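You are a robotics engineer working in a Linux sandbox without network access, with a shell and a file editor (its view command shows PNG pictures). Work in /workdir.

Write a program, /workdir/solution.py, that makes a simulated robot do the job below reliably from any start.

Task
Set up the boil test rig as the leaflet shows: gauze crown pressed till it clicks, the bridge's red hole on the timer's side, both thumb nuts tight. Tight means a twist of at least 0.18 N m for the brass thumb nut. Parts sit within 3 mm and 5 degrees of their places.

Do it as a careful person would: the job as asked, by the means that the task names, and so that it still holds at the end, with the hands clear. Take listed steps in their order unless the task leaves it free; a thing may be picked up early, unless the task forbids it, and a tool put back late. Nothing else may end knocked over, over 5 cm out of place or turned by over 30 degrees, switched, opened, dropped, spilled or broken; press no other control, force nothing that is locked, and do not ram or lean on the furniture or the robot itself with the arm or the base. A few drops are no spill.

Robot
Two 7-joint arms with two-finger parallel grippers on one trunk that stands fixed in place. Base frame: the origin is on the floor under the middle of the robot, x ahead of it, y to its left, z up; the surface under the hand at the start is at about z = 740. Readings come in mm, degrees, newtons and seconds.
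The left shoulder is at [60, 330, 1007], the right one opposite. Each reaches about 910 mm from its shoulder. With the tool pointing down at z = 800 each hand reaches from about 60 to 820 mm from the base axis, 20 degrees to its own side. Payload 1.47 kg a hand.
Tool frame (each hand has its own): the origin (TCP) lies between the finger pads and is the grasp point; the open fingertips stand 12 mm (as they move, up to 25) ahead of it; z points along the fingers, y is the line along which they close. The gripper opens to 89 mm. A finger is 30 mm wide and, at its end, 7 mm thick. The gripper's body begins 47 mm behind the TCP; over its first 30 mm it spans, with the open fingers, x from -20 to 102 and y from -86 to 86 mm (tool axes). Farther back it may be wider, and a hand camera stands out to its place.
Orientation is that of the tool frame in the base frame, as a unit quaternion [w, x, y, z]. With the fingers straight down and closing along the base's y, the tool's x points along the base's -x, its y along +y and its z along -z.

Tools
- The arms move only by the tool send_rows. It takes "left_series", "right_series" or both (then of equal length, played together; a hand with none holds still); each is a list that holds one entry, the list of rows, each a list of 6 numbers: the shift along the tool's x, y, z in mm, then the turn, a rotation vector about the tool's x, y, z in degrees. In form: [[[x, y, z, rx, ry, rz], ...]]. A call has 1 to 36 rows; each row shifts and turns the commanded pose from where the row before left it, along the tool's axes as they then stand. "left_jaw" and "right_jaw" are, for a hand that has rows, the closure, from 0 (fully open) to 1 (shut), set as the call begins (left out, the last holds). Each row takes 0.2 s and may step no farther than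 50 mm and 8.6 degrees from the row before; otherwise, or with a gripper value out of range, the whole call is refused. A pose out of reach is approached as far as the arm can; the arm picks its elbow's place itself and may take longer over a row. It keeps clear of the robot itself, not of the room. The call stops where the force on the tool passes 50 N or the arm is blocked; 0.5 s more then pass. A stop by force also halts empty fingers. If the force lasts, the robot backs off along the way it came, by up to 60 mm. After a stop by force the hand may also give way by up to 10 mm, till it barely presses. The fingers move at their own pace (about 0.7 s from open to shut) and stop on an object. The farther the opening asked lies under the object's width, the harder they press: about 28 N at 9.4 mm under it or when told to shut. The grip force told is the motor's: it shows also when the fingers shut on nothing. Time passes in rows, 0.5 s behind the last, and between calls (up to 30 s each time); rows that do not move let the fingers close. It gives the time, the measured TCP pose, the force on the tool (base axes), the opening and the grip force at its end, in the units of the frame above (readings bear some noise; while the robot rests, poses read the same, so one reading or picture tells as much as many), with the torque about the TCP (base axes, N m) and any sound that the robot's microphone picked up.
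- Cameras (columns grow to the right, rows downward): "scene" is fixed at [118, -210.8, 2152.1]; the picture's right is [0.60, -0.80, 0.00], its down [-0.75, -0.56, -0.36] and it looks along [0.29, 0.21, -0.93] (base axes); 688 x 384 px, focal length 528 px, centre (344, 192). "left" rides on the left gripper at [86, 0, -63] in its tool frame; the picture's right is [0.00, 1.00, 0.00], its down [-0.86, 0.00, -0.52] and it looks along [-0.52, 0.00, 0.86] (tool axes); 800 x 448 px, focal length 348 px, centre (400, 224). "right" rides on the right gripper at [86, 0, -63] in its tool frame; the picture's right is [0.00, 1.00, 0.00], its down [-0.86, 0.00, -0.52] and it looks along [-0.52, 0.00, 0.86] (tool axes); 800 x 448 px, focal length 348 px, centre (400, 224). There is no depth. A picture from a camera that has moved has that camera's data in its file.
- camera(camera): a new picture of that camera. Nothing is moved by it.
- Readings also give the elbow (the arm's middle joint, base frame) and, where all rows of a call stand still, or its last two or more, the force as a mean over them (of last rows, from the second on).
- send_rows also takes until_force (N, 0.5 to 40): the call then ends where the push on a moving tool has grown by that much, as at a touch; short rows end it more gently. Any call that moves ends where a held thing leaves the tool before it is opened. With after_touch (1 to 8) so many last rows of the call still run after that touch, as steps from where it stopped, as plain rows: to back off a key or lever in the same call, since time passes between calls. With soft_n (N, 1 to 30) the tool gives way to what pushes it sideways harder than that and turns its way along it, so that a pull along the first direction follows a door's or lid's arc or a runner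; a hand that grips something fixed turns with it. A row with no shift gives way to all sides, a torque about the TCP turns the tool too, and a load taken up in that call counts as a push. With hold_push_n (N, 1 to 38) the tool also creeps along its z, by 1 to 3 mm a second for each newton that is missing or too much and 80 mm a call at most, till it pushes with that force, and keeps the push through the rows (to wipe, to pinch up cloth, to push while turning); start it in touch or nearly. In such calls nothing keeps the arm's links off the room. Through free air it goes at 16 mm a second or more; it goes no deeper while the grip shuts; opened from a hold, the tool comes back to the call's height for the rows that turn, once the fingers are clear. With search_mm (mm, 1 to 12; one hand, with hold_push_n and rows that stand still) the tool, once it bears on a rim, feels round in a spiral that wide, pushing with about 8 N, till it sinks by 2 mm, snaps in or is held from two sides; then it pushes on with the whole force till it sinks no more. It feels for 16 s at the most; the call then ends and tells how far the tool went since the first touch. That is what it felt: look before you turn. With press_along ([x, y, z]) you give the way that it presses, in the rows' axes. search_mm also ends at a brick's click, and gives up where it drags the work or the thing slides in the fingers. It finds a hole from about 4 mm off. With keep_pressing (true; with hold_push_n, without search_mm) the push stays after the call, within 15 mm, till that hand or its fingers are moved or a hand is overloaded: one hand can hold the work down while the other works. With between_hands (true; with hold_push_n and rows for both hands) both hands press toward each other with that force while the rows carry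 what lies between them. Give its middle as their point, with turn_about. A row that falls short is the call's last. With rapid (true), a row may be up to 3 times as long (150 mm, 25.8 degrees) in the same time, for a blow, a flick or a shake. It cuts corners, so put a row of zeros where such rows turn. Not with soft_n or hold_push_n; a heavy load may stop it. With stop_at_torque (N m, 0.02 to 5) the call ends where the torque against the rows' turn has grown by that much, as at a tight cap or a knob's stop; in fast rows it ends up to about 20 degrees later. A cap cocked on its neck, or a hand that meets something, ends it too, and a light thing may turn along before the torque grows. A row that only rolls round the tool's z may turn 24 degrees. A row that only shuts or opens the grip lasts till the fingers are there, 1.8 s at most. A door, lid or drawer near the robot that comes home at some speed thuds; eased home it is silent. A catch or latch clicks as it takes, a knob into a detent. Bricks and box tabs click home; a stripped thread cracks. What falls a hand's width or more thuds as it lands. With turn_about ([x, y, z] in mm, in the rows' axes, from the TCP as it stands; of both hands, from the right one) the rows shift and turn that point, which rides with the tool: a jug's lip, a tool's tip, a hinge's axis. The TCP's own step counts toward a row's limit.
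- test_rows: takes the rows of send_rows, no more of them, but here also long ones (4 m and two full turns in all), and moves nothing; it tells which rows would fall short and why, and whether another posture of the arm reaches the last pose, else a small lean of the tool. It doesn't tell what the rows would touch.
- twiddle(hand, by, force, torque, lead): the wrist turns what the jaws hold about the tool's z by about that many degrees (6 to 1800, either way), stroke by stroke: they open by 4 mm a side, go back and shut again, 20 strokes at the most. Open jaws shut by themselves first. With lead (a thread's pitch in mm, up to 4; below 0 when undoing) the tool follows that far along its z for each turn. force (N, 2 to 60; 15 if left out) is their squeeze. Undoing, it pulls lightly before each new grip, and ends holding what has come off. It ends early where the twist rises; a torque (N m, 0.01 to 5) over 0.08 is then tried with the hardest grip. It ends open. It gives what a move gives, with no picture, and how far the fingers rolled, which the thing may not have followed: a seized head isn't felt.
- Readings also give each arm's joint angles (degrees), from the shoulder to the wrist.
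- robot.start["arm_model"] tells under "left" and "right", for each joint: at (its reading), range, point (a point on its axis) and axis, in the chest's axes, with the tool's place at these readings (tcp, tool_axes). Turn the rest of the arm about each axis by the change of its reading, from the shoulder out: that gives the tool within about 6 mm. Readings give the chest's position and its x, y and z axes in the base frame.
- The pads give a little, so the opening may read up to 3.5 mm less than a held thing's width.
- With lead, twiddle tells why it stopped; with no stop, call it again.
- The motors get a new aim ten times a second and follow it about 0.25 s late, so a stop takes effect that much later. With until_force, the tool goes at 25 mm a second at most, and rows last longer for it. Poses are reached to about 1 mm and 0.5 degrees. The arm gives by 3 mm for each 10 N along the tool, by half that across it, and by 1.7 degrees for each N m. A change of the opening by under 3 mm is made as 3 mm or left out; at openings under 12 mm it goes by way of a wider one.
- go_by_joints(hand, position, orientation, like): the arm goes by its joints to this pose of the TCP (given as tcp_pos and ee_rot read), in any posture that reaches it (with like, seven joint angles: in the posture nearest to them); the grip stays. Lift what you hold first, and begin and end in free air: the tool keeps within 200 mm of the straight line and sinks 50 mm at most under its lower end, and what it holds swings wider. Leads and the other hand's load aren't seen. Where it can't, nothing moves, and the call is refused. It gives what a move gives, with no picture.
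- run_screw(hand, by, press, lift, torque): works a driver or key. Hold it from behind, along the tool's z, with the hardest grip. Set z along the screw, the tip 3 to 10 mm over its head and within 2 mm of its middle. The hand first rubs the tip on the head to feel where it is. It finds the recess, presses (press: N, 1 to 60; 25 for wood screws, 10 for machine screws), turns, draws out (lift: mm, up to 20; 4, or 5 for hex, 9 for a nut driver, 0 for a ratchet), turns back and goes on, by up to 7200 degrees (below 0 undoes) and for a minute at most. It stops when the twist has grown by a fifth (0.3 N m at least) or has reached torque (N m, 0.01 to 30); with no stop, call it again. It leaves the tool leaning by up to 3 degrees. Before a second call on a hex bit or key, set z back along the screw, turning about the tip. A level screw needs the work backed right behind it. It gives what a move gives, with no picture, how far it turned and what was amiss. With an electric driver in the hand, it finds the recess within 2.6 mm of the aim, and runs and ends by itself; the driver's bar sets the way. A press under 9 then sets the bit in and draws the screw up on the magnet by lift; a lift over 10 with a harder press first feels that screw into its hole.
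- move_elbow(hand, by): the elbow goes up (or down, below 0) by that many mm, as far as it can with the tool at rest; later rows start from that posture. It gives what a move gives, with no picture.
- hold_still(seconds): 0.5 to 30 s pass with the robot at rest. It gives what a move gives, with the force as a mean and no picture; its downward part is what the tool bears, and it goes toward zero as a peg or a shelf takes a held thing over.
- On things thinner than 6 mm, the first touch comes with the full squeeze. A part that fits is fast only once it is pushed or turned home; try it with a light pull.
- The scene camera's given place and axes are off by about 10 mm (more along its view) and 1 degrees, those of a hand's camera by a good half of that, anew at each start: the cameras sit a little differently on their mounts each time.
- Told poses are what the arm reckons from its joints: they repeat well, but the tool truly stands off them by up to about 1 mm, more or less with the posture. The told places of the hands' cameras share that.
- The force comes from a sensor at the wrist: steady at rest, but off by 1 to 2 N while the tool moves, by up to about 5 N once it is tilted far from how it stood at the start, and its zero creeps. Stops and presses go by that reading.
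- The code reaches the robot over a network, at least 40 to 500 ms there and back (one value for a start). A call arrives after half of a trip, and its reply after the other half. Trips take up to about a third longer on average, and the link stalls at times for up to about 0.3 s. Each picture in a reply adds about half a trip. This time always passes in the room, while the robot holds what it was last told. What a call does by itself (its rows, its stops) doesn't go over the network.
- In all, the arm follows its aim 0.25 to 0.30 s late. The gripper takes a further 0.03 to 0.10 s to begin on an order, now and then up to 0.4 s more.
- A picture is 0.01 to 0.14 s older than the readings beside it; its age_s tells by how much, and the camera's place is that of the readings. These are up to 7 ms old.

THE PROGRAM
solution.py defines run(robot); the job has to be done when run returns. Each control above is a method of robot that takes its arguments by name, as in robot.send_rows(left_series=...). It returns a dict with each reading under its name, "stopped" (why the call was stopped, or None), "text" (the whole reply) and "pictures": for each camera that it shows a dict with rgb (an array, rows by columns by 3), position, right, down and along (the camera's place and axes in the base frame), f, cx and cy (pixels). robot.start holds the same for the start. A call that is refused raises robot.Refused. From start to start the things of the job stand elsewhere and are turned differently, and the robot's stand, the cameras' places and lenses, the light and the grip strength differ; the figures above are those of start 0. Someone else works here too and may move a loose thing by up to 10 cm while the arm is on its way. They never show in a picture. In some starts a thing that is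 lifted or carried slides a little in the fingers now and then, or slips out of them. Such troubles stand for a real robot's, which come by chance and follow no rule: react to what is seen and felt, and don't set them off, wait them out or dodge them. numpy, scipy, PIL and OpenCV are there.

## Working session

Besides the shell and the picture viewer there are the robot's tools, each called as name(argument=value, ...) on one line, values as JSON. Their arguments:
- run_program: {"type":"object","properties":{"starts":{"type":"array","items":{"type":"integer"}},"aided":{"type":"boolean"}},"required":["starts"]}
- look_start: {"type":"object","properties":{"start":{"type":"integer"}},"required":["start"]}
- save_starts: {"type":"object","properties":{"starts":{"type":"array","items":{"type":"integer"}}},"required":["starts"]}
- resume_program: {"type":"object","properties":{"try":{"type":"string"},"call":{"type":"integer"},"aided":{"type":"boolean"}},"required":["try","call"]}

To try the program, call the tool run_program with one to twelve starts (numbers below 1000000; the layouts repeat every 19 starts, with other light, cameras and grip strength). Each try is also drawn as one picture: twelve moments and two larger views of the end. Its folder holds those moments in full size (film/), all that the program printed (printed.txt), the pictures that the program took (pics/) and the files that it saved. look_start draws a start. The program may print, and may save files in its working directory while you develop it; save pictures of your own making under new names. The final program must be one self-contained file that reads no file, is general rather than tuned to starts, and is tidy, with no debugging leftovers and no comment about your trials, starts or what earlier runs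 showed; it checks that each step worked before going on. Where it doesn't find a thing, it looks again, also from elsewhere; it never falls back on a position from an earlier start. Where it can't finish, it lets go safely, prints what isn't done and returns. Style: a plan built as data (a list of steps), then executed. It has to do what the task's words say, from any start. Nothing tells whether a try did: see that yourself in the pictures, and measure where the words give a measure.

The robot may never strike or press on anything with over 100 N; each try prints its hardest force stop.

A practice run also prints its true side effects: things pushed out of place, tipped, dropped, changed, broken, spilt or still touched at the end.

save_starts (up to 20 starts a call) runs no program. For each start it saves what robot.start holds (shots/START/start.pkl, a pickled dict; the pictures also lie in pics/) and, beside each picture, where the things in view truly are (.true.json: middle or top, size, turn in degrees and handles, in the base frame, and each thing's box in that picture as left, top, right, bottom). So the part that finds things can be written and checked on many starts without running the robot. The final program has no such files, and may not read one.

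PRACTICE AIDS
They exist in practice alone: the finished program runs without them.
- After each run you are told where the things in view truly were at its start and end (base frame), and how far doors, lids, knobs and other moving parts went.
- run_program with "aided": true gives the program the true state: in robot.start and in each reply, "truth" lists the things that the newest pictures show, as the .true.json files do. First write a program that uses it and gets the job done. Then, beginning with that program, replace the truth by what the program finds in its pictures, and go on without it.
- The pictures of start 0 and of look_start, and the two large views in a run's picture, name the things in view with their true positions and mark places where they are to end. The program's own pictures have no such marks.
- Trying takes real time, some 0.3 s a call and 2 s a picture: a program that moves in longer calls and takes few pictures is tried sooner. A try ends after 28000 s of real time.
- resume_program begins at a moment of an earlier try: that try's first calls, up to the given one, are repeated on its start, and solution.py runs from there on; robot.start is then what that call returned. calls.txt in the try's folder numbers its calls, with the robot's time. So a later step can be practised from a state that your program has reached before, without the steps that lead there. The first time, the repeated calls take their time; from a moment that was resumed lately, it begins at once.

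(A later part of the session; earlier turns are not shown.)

run_program(starts=[22,28,31,32,33,34,35,37], aided=true)

```text
start 22: the program ran to its end; ended at 1962 s after 605 calls; force stops 0; side effects: none; picture: runs/026_start22/film.png
truly, at the start (base frame, mm): cream heat pad middle [447.0, 84.0, 758.0], turned -25.0 degrees; blue burner cup middle [573.0, 329.0, 760.0], turned -83.0 degrees; black felt wick middle [655.0, 317.0, 763.0], turned -8.0 degrees; tall mesh pot stand middle [584.0, 148.0, 784.0], turned 146.0 degrees; tapered test pot middle [515.0, -243.0, 781.0], turned -176.0 degrees; vented test pot lid middle [440.0, -380.0, 764.0], turned -64.0 degrees; half windscreen middle [746.0, 129.0, 791.0], turned 173.0 degrees; half windscreen middle [730.0, -305.0, 791.0], turned -25.0 degrees; square post middle [580.0, -305.0, 831.0], turned -90.0 degrees; square post middle [580.0, -375.0, 831.0], turned -90.0 degrees; thermometer bridge middle [535.0, -50.0, 757.0], turned -90.0 degrees; blue dial thermometer middle [671.0, -420.0, 769.0], turned 78.0 degrees; red dial thermometer middle [722.0, -390.0, 810.0], turned -90.0 degrees; yellow timer middle [470.0, -98.0, 761.0], turned 141.0 degrees; gauze crown middle [483.0, 186.0, 760.0], turned -19.0 degrees; brass thumb nut middle [448.0, 16.0, 759.0], turned 6.0 degrees
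truly, at the end (base frame, mm): tall mesh pot stand middle [666.0, -50.0, 794.0], turned -90.0 degrees; tapered test pot middle [675.0, -49.0, 847.0], turned -87.0 degrees; vented test pot lid middle [666.0, -49.0, 882.0], turned 107.0 degrees; half windscreen middle [634.0, -50.0, 804.0], turned 90.0 degrees; half windscreen middle [699.0, -49.0, 804.0], turned -90.0 degrees; square post middle [666.0, -144.0, 841.0], turned -91.0 degrees; square post middle [666.0, 45.0, 841.0], turned 178.0 degrees; thermometer bridge middle [667.0, -50.0, 907.0], turned -90.0 degrees; blue dial thermometer middle [667.0, -49.0, 883.0], turned -23.0 degrees; red dial thermometer middle [666.0, -98.0, 872.0], turned -31.0 degrees; yellow timer middle [613.0, -140.0, 771.0], turned -90.0 degrees; brass thumb nut middle [666.0, 45.0, 919.0], turned -23.0 degrees; brass thumb nut middle [666.0, -144.0, 919.0], turned 17.0 degrees
timer in its frame: the timer does not show in its seat
calls 605 sim 1962 real 2345 cpu 280

start 28: the program ran to its end; ended at 1649 s after 610 calls; force stops 0; side effects: none; picture: runs/026_start28/film.png
truly, at the start (base frame, mm): cream heat pad middle [363.0, 89.0, 758.0], turned -137.0 degrees; blue burner cup middle [383.0, 173.0, 760.0], turned -90.0 degrees; black felt wick middle [358.0, 300.0, 757.0], turned -72.0 degrees; tall mesh pot stand middle [500.0, 219.0, 784.0], turned -40.0 degrees; tapered test pot middle [370.0, -501.0, 776.0], turned -97.0 degrees; vented test pot lid middle [399.0, -395.0, 764.0], turned -94.0 degrees; half windscreen middle [605.0, 150.0, 794.0], turned -90.0 degrees; half windscreen middle [605.0, -320.0, 794.0], turned -90.0 degrees; square post middle [480.0, -355.0, 831.0],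 turned -90.0 degrees; square post middle [480.0, -425.0, 831.0], turned -90.0 degrees; thermometer bridge middle [435.0, -100.0, 757.0], turned -90.0 degrees; blue dial thermometer middle [553.0, -415.0, 769.0], turned -92.0 degrees; red dial thermometer middle [622.0, -440.0, 810.0], turned -90.0 degrees; yellow timer middle [477.0, -296.0, 761.0], turned 49.0 degrees; gauze crown middle [474.0, 104.0, 760.0], turned 134.0 degrees; brass thumb nut middle [369.0, -3.0, 759.0], turned -15.0 degrees
truly, at the end (base frame, mm): cream heat pad middle [565.0, -99.0, 768.0], turned -158.0 degrees; tall mesh pot stand middle [565.0, -99.0, 794.0], turned 90.0 degrees; tapered test pot middle [573.0, -99.0, 847.0], turned -90.0 degrees; vented test pot lid middle [566.0, -98.0, 882.0], turned -24.0 degrees; half windscreen middle [533.0, -99.0, 804.0], turned 90.0 degrees; half windscreen middle [597.0, -99.0, 804.0], turned -90.0 degrees; square post middle [565.0, -194.0, 841.0], turned -91.0 degrees; square post middle [565.0, -5.0, 841.0], turned -1.0 degrees; thermometer bridge middle [565.0, -99.0, 907.0], turned -90.0 degrees; blue dial thermometer middle [565.0, -100.0, 883.0], turned -4.0 degrees; red dial thermometer middle [566.0, -146.0, 872.0], turned -2.0 degrees; yellow timer middle [511.0, -190.0, 771.0], turned -90.0 degrees; gauze crown middle [565.0, -100.0, 790.0], turned -177.0 degrees; brass thumb nut middle [565.0, -5.0, 919.0], turned 94.0 degrees; brass thumb nut middle [565.0, -194.0, 919.0], turned 168.0 degrees
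calls 610 sim 1649 real 2135 cpu 295

start 31: the program ran to its end; ended at 1776 s after 588 calls; force stops 0; side effects: none; picture: runs/026_start31/film.png
truly, at the start (base frame, mm): cream heat pad middle [443.0, 52.0, 758.0], turned -114.0 degrees; blue burner cup middle [459.0, 222.0, 760.0], turned 120.0 degrees; black felt wick middle [541.0, 274.0, 763.0], turned 98.0 degrees; tall mesh pot stand middle [580.0, 200.0, 784.0], turned -90.0 degrees; tapered test pot middle [477.0, -278.0, 781.0], turned 127.0 degrees; vented test pot lid middle [495.0, -442.0, 764.0], turned -104.0 degrees; half windscreen middle [779.0, 164.0, 790.0], turned 10.0 degrees; half windscreen middle [697.0, -295.0, 794.0], turned 176.0 degrees; square post middle [580.0, -355.0, 831.0], turned -90.0 degrees; square post middle [580.0, -425.0, 831.0], turned -90.0 degrees; thermometer bridge middle [539.0, -77.0, 757.0], turned 77.0 degrees; blue dial thermometer middle [598.0, -467.0, 769.0], turned 156.0 degrees; red dial thermometer middle [722.0, -440.0, 810.0], turned -90.0 degrees; yellow timer middle [590.0, -285.0, 761.0], turned -90.0 degrees; gauze crown middle [633.0, 77.0, 760.0], turned 2.0 degrees; brass thumb nut middle [448.0, -23.0, 759.0], turned -143.0 degrees
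truly, at the end (base frame, mm): cream heat pad middle [666.0, -99.0, 768.0], turned -132.0 degrees; tall mesh pot stand middle [666.0, -99.0, 794.0], turned 90.0 degrees; tapered test pot middle [673.0, -99.0, 847.0], turned -90.0 degrees; vented test pot lid middle [666.0, -98.0, 882.0], turned 163.0 degrees; half windscreen middle [632.0, -99.0, 804.0], turned 89.0 degrees; half windscreen middle [697.0, -99.0, 804.0], turned -90.0 degrees; square post middle [665.0, -193.0, 845.0], turned -92.0 degrees; square post middle [665.0, -3.0, 841.0], turned 179.0 degrees; thermometer bridge middle [665.0, -97.0, 909.0], turned -89.0 degrees; blue dial thermometer middle [665.0, -97.0, 885.0], turned 147.0 degrees; red dial thermometer middle [665.0, -144.0, 875.0], turned -16.0 degrees; yellow timer middle [612.0, -189.0, 771.0], turned -90.0 degrees; gauze crown middle [664.0, -99.0, 790.0], turned 80.0 degrees; brass thumb nut middle [665.0, -2.0, 919.0], turned 22.0 degrees; brass thumb nut middle [665.0, -191.0, 923.0], turned 93.0 degrees
calls 588 sim 1776 real 2137 cpu 263

start 32: the program ran to its end; ended at 1810 s after 660 calls; force stops 0; side effects: none; picture: runs/026_start32/film.png
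truly, at the start (base frame, mm): cream heat pad middle [433.0, 235.0, 758.0], turned -90.0 degrees; blue burner cup middle [394.0, 314.0, 760.0], turned 20.0 degrees; black felt wick middle [376.0, 400.0, 759.0], turned 108.0 degrees; tall mesh pot stand middle [574.0, 272.0, 784.0], turned -133.0 degrees; tapered test pot middle [389.0, -89.0, 781.0], turned 134.0 degrees; vented test pot lid middle [462.0, -259.0, 764.0], turned 86.0 degrees; half windscreen middle [687.0, 255.0, 794.0], turned -98.0 degrees; half windscreen middle [712.0, -139.0, 791.0], turned 148.0 degrees; square post middle [530.0, -205.0, 831.0], turned -90.0 degrees; square post middle [530.0, -275.0, 831.0], turned -90.0 degrees; thermometer bridge middle [485.0, 50.0, 757.0], turned -90.0 degrees; blue dial thermometer middle [606.0, -290.0, 799.0], turned -90.0 degrees; red dial thermometer middle [582.0, -207.0, 762.0], turned 12.0 degrees; yellow timer middle [481.0, -336.0, 759.0], turned -143.0 degrees; gauze crown middle [564.0, 436.0, 758.0], turned -103.0 degrees; brass thumb nut middle [436.0, 163.0, 759.0], turned -41.0 degrees
truly, at the end (base frame, mm): cream heat pad middle [616.0, 50.0, 768.0], turned -177.0 degrees; tall mesh pot stand middle [615.0, 50.0, 794.0], turned 90.0 degrees; tapered test pot middle [624.0, 50.0, 847.0], turned -90.0 degrees; vented test pot lid middle [616.0, 50.0, 882.0], turned -18.0 degrees; half windscreen middle [648.0, 49.0, 804.0], turned -90.0 degrees; half windscreen middle [583.0, 50.0, 804.0], turned 90.0 degrees; square post middle [615.0, 145.0, 841.0], turned -1.0 degrees; square post middle [615.0, -45.0, 841.0], turned -91.0 degrees; thermometer bridge middle [615.0, 49.0, 907.0], turned -89.0 degrees; blue dial thermometer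 middle [615.0, 49.0, 883.0], turned -168.0 degrees; red dial thermometer middle [616.0, 1.0, 872.0], turned 163.0 degrees; yellow timer middle [563.0, -40.0, 771.0], turned -90.0 degrees; gauze crown middle [615.0, 50.0, 790.0], turned 4.0 degrees; brass thumb nut middle [615.0, -45.0, 919.0], turned 142.0 degrees; brass thumb nut middle [615.0, 145.0, 919.0], turned -99.0 degrees
wick in the cup: the wick does not show in its seat
calls 660 sim 1810 real 2230 cpu 328

start 33: the program ran to its end; ended at 1805 s after 610 calls; force stops 0; side effects: none; picture: runs/026_start33/film.png
truly, at the start (base frame, mm): cream heat pad middle [383.0, 135.0, 758.0], turned -90.0 degrees; blue burner cup middle [342.0, 231.0, 760.0], turned 180.0 degrees; black felt wick middle [555.0, 315.0, 763.0], turned -94.0 degrees; tall mesh pot stand middle [477.0, 190.0, 784.0], turned 174.0 degrees; tapered test pot middle [391.0, -240.0, 781.0], turned -90.0 degrees; vented test pot lid middle [362.0, -372.0, 764.0], turned -135.0 degrees; half windscreen middle [633.0, 192.0, 794.0], turned 138.0 degrees; half windscreen middle [664.0, -235.0, 790.0], turned -3.0 degrees; square post middle [480.0, -305.0, 831.0], turned -90.0 degrees; square post middle [480.0, -375.0, 831.0], turned -90.0 degrees; thermometer bridge middle [435.0, -50.0, 757.0], turned -90.0 degrees; blue dial thermometer middle [567.0, -364.0, 769.0], turned -96.0 degrees; red dial thermometer middle [622.0, -390.0, 810.0], turned -90.0 degrees; yellow timer middle [473.0, -246.0, 761.0], turned 158.0 degrees; gauze crown middle [387.0, 336.0, 758.0], turned 4.0 degrees; brass thumb nut middle [317.0, 141.0, 747.0], turned -125.0 degrees
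truly, at the end (base frame, mm): tall mesh pot stand middle [566.0, -50.0, 794.0], turned 90.0 degrees; tapered test pot middle [573.0, -50.0, 847.0], turned -90.0 degrees; vented test pot lid middle [566.0, -51.0, 882.0], turned -177.0 degrees; half windscreen middle [533.0, -50.0, 804.0], turned 90.0 degrees; half windscreen middle [598.0, -50.0, 804.0], turned -90.0 degrees; square post middle [565.0, -145.0, 841.0], turned -91.0 degrees; square post middle [565.0, 45.0, 841.0], turned 178.0 degrees; thermometer bridge middle [565.0, -49.0, 907.0], turned -89.0 degrees; blue dial thermometer middle [565.0, -50.0, 883.0], turned -25.0 degrees; red dial thermometer middle [566.0, -96.0, 872.0], turned 24.0 degrees; yellow timer middle [513.0, -141.0, 771.0], turned -90.0 degrees; brass thumb nut middle [565.0, -144.0, 919.0], turned 176.0 degrees; brass thumb nut middle [565.0, 45.0, 919.0], turned -85.0 degrees
calls 610 sim 1805 real 2153 cpu 283

start 34: the program ran to its end; ended at 1674 s after 597 calls; force stops 0; side effects: none; picture: runs/026_start34/film.png
truly, at the start (base frame, mm): cream heat pad middle [325.0, 41.0, 755.0], turned -90.0 degrees; blue burner cup middle [341.0, -39.0, 760.0], turned 152.0 degrees; black felt wick middle [328.0, 195.0, 760.0], turned -171.0 degrees; tall mesh pot stand middle [469.0, 278.0, 784.0], turned -133.0 degrees; tapered test pot middle [412.0, -275.0, 781.0], turned -96.0 degrees; vented test pot lid middle [360.0, -436.0, 764.0], turned -104.0 degrees; half windscreen middle [650.0, 179.0, 790.0], turned -133.0 degrees; half windscreen middle [615.0, -281.0, 794.0], turned -164.0 degrees; square post middle [480.0, -355.0, 831.0], turned -90.0 degrees; square post middle [480.0, -425.0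, 831.0], turned -90.0 degrees; thermometer bridge middle [442.0, -94.0, 757.0], turned -81.0 degrees; blue dial thermometer middle [556.0, -440.0, 799.0], turned -90.0 degrees; red dial thermometer middle [526.0, -360.0, 762.0], turned 52.0 degrees; yellow timer middle [501.0, -275.0, 761.0], turned -52.0 degrees; gauze crown middle [391.0, 123.0, 760.0], turned 1.0 degrees; brass thumb nut middle [547.0, 163.0, 759.0], turned 177.0 degrees
truly, at the end (base frame, mm): cream heat pad middle [566.0, -99.0, 768.0], turned -128.0 degrees; blue burner cup middle [566.0, -99.0, 778.0], turned 66.0 degrees; tall mesh pot stand middle [565.0, -99.0, 794.0], turned -90.0 degrees; tapered test pot middle [573.0, -99.0, 847.0], turned -90.0 degrees; vented test pot lid middle [565.0, -98.0, 882.0], turned 17.0 degrees; half windscreen middle [534.0, -99.0, 804.0], turned 90.0 degrees; half windscreen middle [597.0, -100.0, 804.0], turned -90.0 degrees; square post middle [565.0, -193.0, 845.0], turned -91.0 degrees; square post middle [565.0, -3.0, 841.0], turned -1.0 degrees; thermometer bridge middle [565.0, -97.0, 909.0], turned -90.0 degrees; blue dial thermometer middle [565.0, -97.0, 885.0], turned -120.0 degrees; red dial thermometer middle [565.0, -144.0, 875.0], turned -152.0 degrees; yellow timer middle [512.0, -190.0, 771.0], turned -90.0 degrees; gauze crown middle [566.0, -99.0, 790.0], turned -151.0 degrees; brass thumb nut middle [565.0, -2.0, 920.0], turned -156.0 degrees; brass thumb nut middle [565.0, -191.0, 923.0], turned -73.0 degrees
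calls 597 sim 1674 real 2141 cpu 276

start 35: the program ran to its end; ended at 1829 s after 681 calls; force stops 0; side effects: none; picture: runs/026_start35/film.png
truly, at the start (base frame, mm): cream heat pad middle [405.0, 137.0, 758.0], turned -3.0 degrees; blue burner cup middle [359.0, 233.0, 760.0], turned -16.0 degrees; black felt wick middle [379.0, 344.0, 758.0], turned 64.0 degrees; tall mesh pot stand middle [508.0, 234.0, 784.0], turned 28.0 degrees; tapered test pot middle [391.0, -240.0, 781.0], turned -90.0 degrees; vented test pot lid middle [358.0, -417.0, 764.0], turned 0.0 degrees; half windscreen middle [624.0, 201.0, 794.0], turned 101.0 degrees; half windscreen middle [673.0, -257.0, 790.0], turned 1.0 degrees; square post middle [480.0, -305.0, 831.0], turned -90.0 degrees; square post middle [480.0, -375.0, 831.0], turned -90.0 degrees; thermometer bridge middle [435.0, -50.0, 757.0], turned -90.0 degrees; blue dial thermometer middle [535.0, -365.0, 769.0], turned -26.0 degrees; red dial thermometer middle [355.0, -329.0, 756.0], turned -129.0 degrees; yellow timer middle [364.0, -171.0, 761.0], turned -25.0 degrees; gauze crown middle [477.0, 140.0, 760.0], turned -90.0 degrees; brass thumb nut middle [317.0, 84.0, 747.0], turned 22.0 degrees
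truly, at the end (base frame, mm): cream heat pad middle [566.0, -49.0, 768.0], turned -25.0 degrees; blue burner cup middle [566.0, -50.0, 778.0], turned 44.0 degrees; black felt wick middle [565.0, -50.0, 784.0], turned 64.0 degrees; tall mesh pot stand middle [565.0, -51.0, 794.0], turned -89.0 degrees; tapered test pot middle [464.0, -107.0, 798.0], turned -12.0 degrees; vented test pot lid middle [567.0, -51.0, 830.0], turned -61.0 degrees; half windscreen middle [624.0, 201.0, 794.0], turned 101.0 degrees; half windscreen middle [673.0, -257.0, 790.0], turned 1.0 degrees; square post middle [480.0, -305.0, 831.0], turned -90.0 degrees; square post middle [480.0, -375.0, 831.0], turned -90.0 degrees; thermometer bridge middle [435.0, -50.0, 757.0], turned -90.0 degrees; blue dial thermometer middle [537.0, -366.0, 769.0], turned -27.0 degrees; red dial thermometer middle [357.0, -326.0, 755.0], turned -129.0 degrees; yellow timer middle [364.0, -171.0, 761.0], turned -25.0 degrees; gauze crown middle [566.0, -50.0, 790.0], turned -91.0 degrees; brass thumb nut middle [317.0, 84.0, 747.0], turned 22.0 degrees
lid on the pot: the lid does not show in its seat
lid on the pot: the lid does not show in its seat
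lid on the pot: no hand can get at the lid
lid on the pot: no hand can get at the lid
lid on the pot: the lid is not to be found
lid on the pot: no hand can get at the lid
lid on the pot: no hand can get at the lid
lid on the pot: no hand can get at the lid
lid on the pot: no hand can get at the lid
calls 681 sim 1828 real 2051 cpu 433

start 37: the program ran to its end; ended at 1664 s after 592 calls; force stops 0; side effects: none; picture: runs/026_start37/film.png
truly, at the start (base frame, mm): cream heat pad middle [614.0, 258.0, 758.0], turned 80.0 degrees; blue burner cup middle [542.0, 446.0, 756.0], turned -121.0 degrees; black felt wick middle [420.0, 210.0, 763.0], turned -105.0 degrees; tall mesh pot stand middle [384.0, 411.0, 779.0], turned 151.0 degrees; tapered test pot middle [495.0, -123.0, 781.0], turned 86.0 degrees; vented test pot lid middle [449.0, -311.0, 764.0], turned 11.0 degrees; half windscreen middle [754.0, 288.0, 789.0], turned -165.0 degrees; half windscreen middle [669.0, -178.0, 794.0], turned -174.0 degrees; square post middle [530.0, -205.0, 831.0], turned -90.0 degrees; square post middle [530.0, -275.0, 831.0], turned -90.0 degrees; thermometer bridge middle [485.0, 50.0, 757.0], turned -90.0 degrees; blue dial thermometer middle [573.0, -369.0, 787.0], turned 8.0 degrees; red dial thermometer middle [671.0, -290.0, 810.0], turned -90.0 degrees; yellow timer middle [369.0, -55.0, 756.0], turned 161.0 degrees; gauze crown middle [369.0, 303.0, 755.0], turned 22.0 degrees; brass thumb nut middle [394.0, 133.0, 759.0], turned 38.0 degrees
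truly, at the end (base frame, mm): cream heat pad middle [616.0, 49.0, 768.0], turned 39.0 degrees; tall mesh pot stand middle [615.0, 51.0, 794.0], turned -90.0 degrees; tapered test pot middle [623.0, 51.0, 847.0], turned -90.0 degrees; vented test pot lid middle [615.0, 51.0, 882.0], turned -80.0 degrees; half windscreen middle [583.0, 50.0, 804.0], turned 90.0 degrees; half windscreen middle [647.0, 50.0, 804.0], turned -90.0 degrees; square post middle [615.0, 145.0, 841.0], turned -2.0 degrees; square post middle [615.0, -45.0, 841.0], turned -1.0 degrees; thermometer bridge middle [615.0, 50.0, 907.0], turned -90.0 degrees; blue dial thermometer middle [615.0, 51.0, 883.0], turned -4.0 degrees; red dial thermometer middle [616.0, 2.0, 872.0], turned -116.0 degrees; yellow timer middle [562.0, -39.0, 771.0], turned -90.0 degrees; gauze crown middle [615.0, 49.0, 790.0], turned 142.0 degrees; brass thumb nut middle [615.0, 145.0, 919.0], turned -174.0 degrees; brass thumb nut middle [615.0, -45.0, 919.0], turned 162.0 degrees
calls 592 sim 1664 real 2133 cpu 264
```

```bash
cd /workdir; ls; ls runs | tail -20; wc -l src/*; cat dev/lg.sh; cat dev/build.sh
```

```text
dev
pics
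runs
shots
solution.py
src
start0
summ.py
survey
020_start10
021_start10
022_start10
023_start10
024_start0
024_start4
024_start7
024_start8
025_start1
025_start11
025_start17
025_start7
026_start22
026_start28
026_start31
026_start32
026_start33
026_start34
026_start35
026_start37
  129 src/10_geometry.py
  144 src/20_shapes.py
  164 src/25_models.py
  191 src/30_vision.py
  154 src/35_search.py
  155 src/40_arm.py
  133 src/45_grips.py
  261 src/50_bench.py
  400 src/60_job.py
   18 src/90_run.py
 1749 total
#!/bin/bash
# dev/lg.sh RUN FROM TO : log between calls
awk -v a=$2 -v b=$3 '$1>=a && $1<=b' /workdir/runs/$1/log.txt | grep -v "examine\|CHECKPOINT\|seat_of" | cut -c1-${4:-200}
#!/bin/bash
# dev build: src + harness + extra python lines given as arguments
cd /workdir; cat src/*.py dev/harness.py > solution.py; for l in "$@"; do echo "$l" >> solution.py; done; python3 -m py_compile solution.py && rm -rf __pycache__
```

```bash
cd /workdir; cat src/60_job.py
```

```text
# ---------------------------------------------------------------- the job

@dataclass(frozen=True)
class Step:
    text: str
    part: str
    seat: tuple          # x, y, z and yaw of the part in the rig's frame
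    host: str            # the thing by which the seat is found
    entry: float         # how far above its seat the part first meets something
    drop: float = 0.0    # how far above its seat it may be let go
    finish: str = ""     # what makes it fast

    @property
    def pose(self):
        return pose(spin(Z, self.seat[3]), self.seat[:3])


PLAN = [
    Step("heat pad in the inner ring", "pad", (0, 0, 0, 0), "plate", 3.4),
    Step("burner cup on the pad", "cup", (0, 0, 8, 0), "pad", 4),
    Step("wick in the cup", "wick", (0, 0, 11.3, 0), "cup", 13, drop=2.2),
    Step("gauze crown clicked onto the cup", "crown", (0, 0, 19.5, 0), "cup", 11, drop=2, finish="press"),
    Step("mesh stand round the burner", "stand", (0, 0, 0, 0), "plate", 36),
    Step("pot on the stand", "pot", (0, 0, 57.2, 0), "stand", 6),
    Step("lid on the pot", "lid", (0, 0, 109.6, 0), "pot", 6),
    Step("far windscreen in the groove", "screen", (0, 0, 0, 0), "plate", 6.2),
    Step("near windscreen in the groove", "screen", (0, 0, 0, 180), "plate", 6.2),
    Step("left post in its socket", "post", (0, SOCKET_Y, 0, 0), "plate", 28, drop=2),
    Step("right post in its socket", "post", (0, -SOCKET_Y, 0, 0), "plate", 28, drop=2),
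    Step("bridge on the posts, red hole on the timer's side", "bridge", (0, 0, 140, 0), "plate", 18, drop=1),
    Step("left thumb nut tight", "nut", (0, SOCKET_Y, 150, 0), "bridge", 8, drop=7, finish="tighten"),
    Step("right thumb nut tight", "nut", (0, -SOCKET_Y, 150, 0), "bridge", 8, drop=7, finish="tighten"),
    Step("blue thermometer in the blue hole", "blue", (0, 0, 74, 0), "bridge", 78, drop=6),
    Step("red thermometer in the red hole", "red", (0, RED_Y, 52, 0), "bridge", 100, drop=6),
    Step("timer in its frame", "timer", (*FRAME_AT, 0, 0), "plate", 5, drop=1),
]
TOLERANCE = (2.7, 3.8)     # mm and degrees; the task allows a little more
TRIES, HOVER = 12, 22.0
TOUCH, PUSH = 3.0, 9.0     # forces in N: for feeling, and for a part that binds on its way in
EASY, DETOUR = 9.0, 3.0    # the cost above which laying a part down on the way is weighed, and what that adds
SOFT = ("wick",)           # things that change their shape in the grip
SLENDER = ("post",)        # things that hang plumb, and whose outline tells their distance poorly
NUT_TWIST, NUT_LEAD, STROKE = .26, 1.25, 150    # N m, mm a turn, degrees
# Sideways offsets for a part that does not go in; more of them along the camera's view, where it measures worse.
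NUDGES = ((0, 0), (0, 0), (1.7, 0), (-1.7, 0), (0, 1.4), (0, -1.4), (3.6, 0), (-3.6, 0))
# How a thing may slide between the fingers, in the tool frame.
SLIDES = np.array([shift((x, 0, z)) @ swing(spin(Y, turn), 18 * Z)
                   for x, z, turn in product(range(-12, 13, 2), range(-6, 17, 2), range(-30, 31, 3))])


@dataclass
class Move:
    """One carry: a hand takes a thing at one tool pose and lets it go at another."""
    cost: float
    arm: Arm
    thing: Thing
    width: float
    take: np.ndarray
    leave: np.ndarray
    seats: bool


def rise_of(thing):
    """How far a thing has to go straight up before it is free."""
    if thing.name in THERMOMETERS and thing.pose[2, 2] > .9:
        return 60.0 if thing.pose[2, 3] < 30 else 165 - thing.pose[2, 3]
    return 45.0 if thing.name in ("post", "stand") else 30.0


def nearest_alike(name, seat, T):
    """Of the poses in which a thing fills a seat, the one nearest to T."""
    if RESTS[name][1]:
        return min(seat @ turns_of(name), key=lambda U: apart(U, T)[1])
    return pose(turn_onto(T[:3, 2], seat[:3, 2]) @ T[:3, :3], seat[:3, 3])


def sits(thing, step, above=0.0):
    """Whether a thing is in its seat, or up to so far above it."""
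    seat = nearest_alike(thing.name, step.pose, thing.pose)
    off = thing.middle - middles_of(thing.shape, seat)
    off[2] -= np.clip(off[2], 0, above)
    return np.linalg.norm(off) < TOLERANCE[0] and apart(seat, thing.pose)[1] < TOLERANCE[1]


def wound_back(arm, tool, step):
    """A tool pose turned about a stud so that the arm has the most room for a stroke from there."""
    tools = swing(spin(Z, np.arange(0, 360, 15)), step.seat[:3]) @ tool
    strains = np.minimum(arm.strain(tools), 10)
    costs = arm.strain(shift(30 * Z) @ tools) + sum(np.roll(strains, k) for k in range(STROKE // 15 + 1))
    return tools[costs.argmin()]


class Job(Bench):
    def options(self, thing, T, rise):
        """For each hand, the costs and tool poses of the grips on a thing at T."""
        obstacles = self.obstacles(thing)
        return [handling(arm, thing.name, T, GRIPS[thing.name], obstacles, rise) for arm in self.arms]

    def link(self, thing, here, there, seats):
        """The best carry between two sets of options."""
        grips = GRIPS[thing.name]
        costs = np.array([a[0] + b[0] for a, b in zip(here, there)]) + grips.costs + (grips.snags if seats else 0)
        hand, k = np.unravel_index(costs.argmin(), costs.shape)
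        return Move(costs[hand, k], self.arms[hand], thing, grips.widths[k], here[hand][1][k], there[hand][1][k], seats)

    def ends(self, thing, step):
        return (self.options(thing, thing.pose, rise_of(thing)),
                self.options(thing, shift(step.drop * Z) @ step.pose, step.entry + HOVER))

    def stages(self, thing):
        """Poses in which a thing can be laid down: on the freest spot of each third of the board, turned every way."""
        shape, spots, poses = thing.shape, np.c_[spots_in(*BOARD, 20), np.zeros(16 * 38)], []
        others = cKDTree(self.obstacles(thing)[:, :2])
        lying = -90 if thing.name == "screen" and thing.pose[2, 0] > .7 else 90
        tilts = (90,) if thing.name in THERMOMETERS else (0, lying) if thing.pose[2, 2] < .5 else (0,)
        for tilt in tilts:
            for R in spin(Z, np.arange(0, 360 if tilt else RESTS[thing.name][1] or 1, 45)) @ spin(Y, tilt):
                laid = settle(shape, pose(R, spots - R @ shape.middle))
                hull = shape.hull @ R.T + laid[:, None, :3, 3]
                room = np.minimum(others.query(hull[..., :2])[0], 20 + 2 * np.minimum(
                    hull[..., :2] - BOARD[0], BOARD[1] - hull[..., :2]).min(-1)).min(1)
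                merit = np.where((room > 25) & (ground(hull) == BOARD_Z).all(1), np.minimum(room, 70), -np.inf)
                merit -= np.linalg.norm(spots - thing.middle, axis=1) / 40
                for third in (spots[:, 1] < -130, np.abs(spots[:, 1]) < 130, spots[:, 1] > 130):
                    k = np.flatnonzero(third)[merit[third].argmax()]
                    poses += [laid[k]] * bool(np.isfinite(merit[k]))
        return poses

    def plan(self, thing, step):
        """The next carry: into the seat, or to a free spot from which other grips get it there."""
        here, there = self.ends(thing, step)
        best = self.link(thing, here, there, True)
        stages = [self.options(thing, T, 30) for T in self.stages(thing)] if best.cost > EASY else []
        rests = [self.link(thing, stage, there, True).cost for stage in stages]
        hops = np.array([[self.link(thing, a, b, False).cost + DETOUR for b in stages] for a in stages])
        for _ in range(3):
            rests = [min(rest, *(hop + rests)) for rest, hop in zip(rests, hops)]
        for stage, rest in zip(stages, rests):
            first = self.link(thing, here, stage, False)
            first.cost += DETOUR + rest
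            best = min(best, first, key=lambda move: move.cost)
        if not np.isfinite(best.cost):
            raise Trouble(f"no hand can get at the {thing.name}")
        return best

    def take(self, move):
        """Grips a thing and lifts it clear."""
        arm, thing, scene = move.arm, move.thing, self.scene(move.thing)
        wide, planned = opening(move.take, move.width, self.obstacles(thing)), inverse(move.take) @ thing.pose
        before = move.take @ shift(-APPROACH * Z)
        self.travel(arm, before, wide)
        views = [arm.view()]
        seen = fit(thing.shape, thing.pose, views, scene, (4, 3, 2, 1.5), (1, 1, .1, .03, .03, .03))
        if support(thing.shape, seen, views, scene)[0] < .25 or apart(seen, thing.pose)[0] > 3.5:
            raise Trouble(f"the {thing.name} does not show where it was")
        take = seen @ inverse(planned)
        arm.send(line(arm.tool, take @ shift(-APPROACH * .8 * Z), 5) + line(take @ shift(-APPROACH * .8 * Z), take, 5), until_force=5)
        if apart(arm.tool, take)[0] < 3:
            arm.grip(move.width - 10)
        if not arm.gripping or not -(10 if thing.name in SOFT else 7) < arm.width - move.width < 4:
            arm.grip(wide)
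            arm.move(before)
            raise Trouble(f"the fingers did not get round the {thing.name}")
        found = inverse(arm.tool) @ seen
        arm.load, arm.hold = thing, shift((found - planned)[:3, 3] * (1, 0, 1)) @ planned
        self.inspect(arm, fresh=True)
        if arm.move(shift(rise_of(thing) * Z) @ arm.tool, 5, until_force=12):
            arm.move(take, 5, until_force=TOUCH)
            self.release(arm, move.width)
            raise Trouble(f"the {thing.name} did not come up")
        self.inspect(arm)

    def inspect(self, arm, fresh=False):
        """Measures how the load sits in the hand, just after it is gripped or when it may have slid."""
        view, shape = arm.view(), arm.load.shape
        views, scene = [view.within(arm.tool)], [(s, inverse(arm.tool) @ T) for s, T in self.scene(arm.load)]
        search, slid = Search(arm.load.name, views), SLIDES @ arm.hold

        def refit(T, slack):
            return fit(shape, T, views, scene, (4, 3, 2, 1.5), slack, pivot=18 * Z)

        if not arm.gripping:
            raise Trouble(f"the {arm.load.name} slipped out of the fingers")
        if arm.load.name in SOFT:
            return view
        holds, trust = [refit(arm.hold, (.7, .2, .2, .4, .5, .7)) if fresh else arm.hold], .1
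        if arm.load.name in SLENDER:
            holds, trust = [refit(arm.hold, (.1, .3, 3, .4, .03, .7))], .3
        holds += [refit(T, (2, .2, 2, .4, 3, .7)) for T in (arm.hold, *search.leaders(slid, search.rate(slid, 1), 4, 4))]
        holds.insert(2, fit(shape, arm.hold, views, scene, (8, 5, 3, 2, 1.5), (2, .5, 2, 2, 3, 3), pivot=18 * Z))
        shares, counts = np.transpose([support(shape, T, views, scene) for T in holds])
        shares *= np.sqrt(np.minimum(counts / (counts[0] + 1), 1))
        arm.hold = holds[np.argmax(shares + np.pad((trust, .05, .01), (0, len(holds) - 3)))]
        if shares.max() < .15:
            raise Trouble(f"the {arm.load.name} is not in the hand as it should be")
        return view

    def aim(self, arm, seat):
        """The tool pose that puts the load in a seat."""
        tool = nearest_alike(arm.load.name, seat, arm.tool @ arm.hold) @ inverse(arm.hold)
        boxes = approaching(arm.width + min(SPREADS)) + [[2.5], [-2.5]]
        free = np.min(clearance(tool[None], boxes, self.obstacles(arm.load), 8.0)) > 0
        if not free or apart(tool, arm.tool)[1] > 35 or not np.isfinite(arm.strain(tool[None])[0]):
            raise Trouble(f"the {arm.load.name} has slid too far in the fingers")
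        return tool

    def seat_of(self, step, view, arm):
        """A step's seat, from where its host shows in a view."""
        host = next(thing for thing in self.things if thing.name == step.host)
        scene = self.scene(host, arm.load) + ([(arm.load.shape, arm.tool @ arm.hold)] if arm.load else [])
        seen = fit(host.shape, host.pose, [view], scene, (3, 2, 1.5), (.3, .3, .01, .003, .003, .05))
        x, y, z = step.seat[:3]
        return pose(step.pose[:3, :3], (*(seen[:2, 3] + seen[:2, :2] @ (x, y)), z))

    def lower(self, arm, tool, entry):
        """Lowers the load straight onto a tool pose till it touches; tells how far above that it stopped."""
        top = shift((entry + 4) * Z) @ tool
        arm.send(line(arm.tool, top, 5) + line(top, shift(-3.5 * Z) @ tool, 3), until_force=TOUCH)
        if not arm.gripping:
            raise Trouble(f"the {arm.load.name} slipped out of the fingers")
        return arm.tool[2, 3] - tool[2, 3]

    def release(self, arm, width):
        thing = arm.load
        thing.pose, arm.load = arm.tool @ arm.hold, None
        arm.grip(opening(arm.tool, width, self.obstacles(thing)))
        arm.move(arm.tool @ shift(-APPROACH * Z), 10)

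    def lay(self, arm, tool, width):
        """Lays the load down on a free spot."""
        self.travel(arm, shift(35 * Z) @ tool)
        self.lower(arm, shift(-6 * Z) @ tool, 30)
        self.release(arm, width)

    def bring(self, arm, step, hover):
        """Carries the load to just over its seat. Where the way down is narrow, it is measured again before."""
        def shaft(foot):
            return np.array([arm.nearest(shift(height * Z) @ foot, LEAN, 0) for height in range(0, 160, 5)])

        tools = shaft(hover)
        top = np.argmax(np.where(np.isfinite(arm.strain(tools)), np.minimum(self.room(arm, tools), ROOMY - 2), 0))
        self.travel(arm, tools[top])
        if top:
            self.inspect(arm)
            tools = shaft(shift((step.entry + HOVER) * Z) @ self.aim(arm, step.pose))
            if arm.send(line(arm.tool, tools[top], 5) + list(tools[top - 1::-1]), until_force=TOUCH + 1):
                raise Trouble(f"the {step.part} met something on its way down")

    def insert(self, move, step):
        """Feels the load into its seat; if it stops high, lifts it, measures again and tries a little aside."""
        arm, hover, home = move.arm, shift((step.entry + HOVER) * Z), step.drop + 2.2
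        screws = step.finish == "tighten"
        self.bring(arm, step, hover @ (wound_back(arm, move.leave, step) if screws else move.leave))
        weight = arm.weigh() if screws else 0
        for along, across in NUDGES:
            seat = self.seat_of(step, self.inspect(arm), arm)
            side = unit(arm.tool[:3, 1] * (1, 1, 0))
            tool = shift(along * np.cross(side, Z) + across * side) @ self.aim(arm, seat)
            height = self.lower(arm, tool, step.entry)
            if home < height < .9 * step.entry - 1:
                arm.move(shift(-3.5 * Z) @ tool, 3, until_force=PUSH)
                height = arm.tool[2, 3] - tool[2, 3]
            if height < home and (not screws or self.catch(arm, weight)):
                return
            arm.move(hover @ tool, 10)
        raise Trouble(f"the {step.part} does not go into its seat")

    def catch(self, arm, weight):
        """Turns a nut onto its stud under a light push. The thread holds if the post then hangs on the nut."""
        tools = swing(spin(Z, -np.linspace(0, STROKE, 21)), (arm.tool @ arm.hold)[:3, 3]) @ arm.tool
        count = np.cumprod(np.isfinite(arm.strain(shift(6 * Z) @ tools[1:]))).sum()
        arm.send(list(tools[:count + 1]), hold_push_n=TOUCH, press_along=(-arm.tool[2, :3]).tolist())
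        down = arm.tool
        holds = arm.move(shift(6 * Z) @ down, 2, until_force=4) or arm.weigh() > weight + .45
        arm.move(shift(-3 * Z) @ down, 2, until_force=PUSH)
        return bool(holds)

    def over(self, thing, step, width):
        """Brings an empty hand over a part in its seat; gives the arm and the tool pose for gripping it."""
        there = self.options(thing, step.pose, 25)
        move = self.link(thing, there, there, True)
        if not np.isfinite(move.cost):
            raise Trouble(f"no hand can get at the {thing.name}")
        self.travel(move.arm, move.take @ shift(-25 * Z), width)
        return move.arm, move.take

    def press(self, thing, step):
        """Presses on the crown's rim with both fingertips, harder and harder, till it clicks."""
        width = 36
        arm, tool = self.over(thing, step, width)
        R = turn_onto(tool[:3, 2], -Z) @ tool[:3, :3]
        top = pose(R, (*thing.pose[:2, 3], step.seat[2] + 16 + finger_reach(width)))
        arm.move(shift(12 * Z) @ top)
        arm.move(shift(-2 * Z) @ top, 2, until_force=TOUCH)
        for force in (14, 20, 27, 36):
            if not thing.clicked:
                arm.send([arm.tool] * 8, hold_push_n=force)
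                thing.clicked = "heard: snap" in arm.reply["text"] or "heard: click" in arm.reply["text"]
        arm.move(shift(APPROACH * Z) @ top, 10)
        if not thing.clicked:
            raise Trouble("the crown did not click")

    def tighten(self, thing, step):
        """Runs a nut down, a few strokes at a time so that the hand stays over it; then presses its post home again."""
        width, tight = 46, False
        arm, tool = self.over(thing, step, width)
        thing.pose = self.seat_of(step, arm.view(), arm)
        tool = thing.pose @ inverse(step.pose) @ tool
        for _ in range(14):
            if tight or arm.move(tool, 5, until_force=PUSH):
                break
            arm.reply = arm.robot.twiddle(hand=arm.hand, by=240, torque=NUT_TWIST, lead=NUT_LEAD)
            tight = "torque" in (arm.reply["stopped"] or "")
            if arm.width < width - 6:
                arm.grip(width)
        arm.move(tool @ shift(-25 * Z), 10)
        if not tight:
            raise Trouble("the nut does not get tight")
        arm.grip(14)
        arm.move(tool @ shift(-5 * Z), 2, until_force=PUSH)
        arm.move(tool @ shift(-APPROACH * Z), 10)

    def check(self, arm, thing, step):
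        """Looks from two sides whether a part shows in its seat, and in no other pose better."""
        search = Search(thing.name, self.look_round(arm, thing, 2), self.scene(thing))
        seat = nearest_alike(thing.name, step.pose, thing.pose)
        poses = fit(thing.shape, seat, search.views, search.scene, (4, 3, 2, 1.5), (.6, .6)), search.near(thing.pose, False)[0]
        shares = [support(thing.shape, T, search.views, search.scene)[0] for T in poses]
        thing.pose = poses[int(shares[1] > shares[0] + (.015 if RESTS[thing.name][1] else .09))]
        if max(shares) < .36 or not sits(thing, step):
            raise Trouble(f"the {thing.name} does not show in its seat")

    def recover(self):
        """Empties the hands after a trouble: what is still held is laid down, what fell is looked for below."""
        for arm in self.arms:
            thing = arm.load
            if thing and arm.gripping:
                grip, obstacles = Grips(inverse(arm.hold)[None], np.array([arm.width]), 0, 0), self.obstacles(thing)
                ways = [handling(arm, thing.name, T, grip, obstacles, 30) for T in self.stages(thing)]
                cost, tool = min(((costs[0], tools[0]) for costs, tools in ways), key=lambda way: way[0], default=(np.inf, None))
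                if not np.isfinite(cost):
                    tool = self.anywhere(arm)
                self.lay(arm, tool, arm.width)
            elif thing:
                thing.pose, arm.load = settle(thing.shape, arm.tool @ arm.hold), None

    def anywhere(self, arm):
        """The tool pose that lays the load down as it is held, on the nearest free spot."""
        held, thing = arm.tool @ arm.hold, arm.load
        spots = np.c_[spots_in(*BOARD, 30), np.zeros(11 * 25)]
        laid = settle(thing.shape, shift(spots - middles_of(thing.shape, held)) @ held)
        tools = laid @ inverse(arm.hold)
        free = cKDTree(self.obstacles(thing)[:, :2]).query(spots[:, :2])[0]
        return tools[np.argmax(np.minimum(free, 120) - 10 * arm.strain(tools) - 200 * (ground(spots) != BOARD_Z))]

    def attempt(self, thing, step):
        """One try at a step. Tells whether it is done; the part may have been shifted to a better place instead."""
        arm = self.arm_for(thing)
        if not thing.clicked:
            views = self.locate(thing)
            if not views:
                raise Trouble(f"the {thing.name} is not to be found")
            self.notice(thing, views)
            if not sits(thing, step, step.drop * bool(step.finish)):
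                move = self.plan(thing, step)
                arm = move.arm
                self.take(move)
                if not move.seats:
                    self.lay(arm, move.leave, move.width)
                    return False
                self.insert(move, step)
                self.release(arm, move.width)
            if step.finish:
                getattr(self, step.finish)(thing, step)
        self.check(arm, thing, step)
        thing.loose = False
        return True

    def persist(self, text, attempt):
        """Repeats an attempt till it tells that it is done; after many troubles, everything is looked at anew."""
        troubles = 0
        for _ in range(TRIES):
            try:
                self.recover()
                if troubles == 3 and self.things:
                    troubles = 0
                    self.review()
                if attempt():
                    return
            except (Trouble, self.arms[0].robot.Refused) as trouble:
                troubles += 1
                print(f"{text}: {trouble}")
        raise Trouble("it failed too often")

    def do(self, step):
        alike = [thing for thing in self.things if thing.name == step.part and thing.loose]
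        thing = min(alike, key=lambda thing: len(alike) > 1 and self.link(thing, *self.ends(thing, step), True).cost)
        self.persist(step.text, lambda: self.attempt(thing, step))
```

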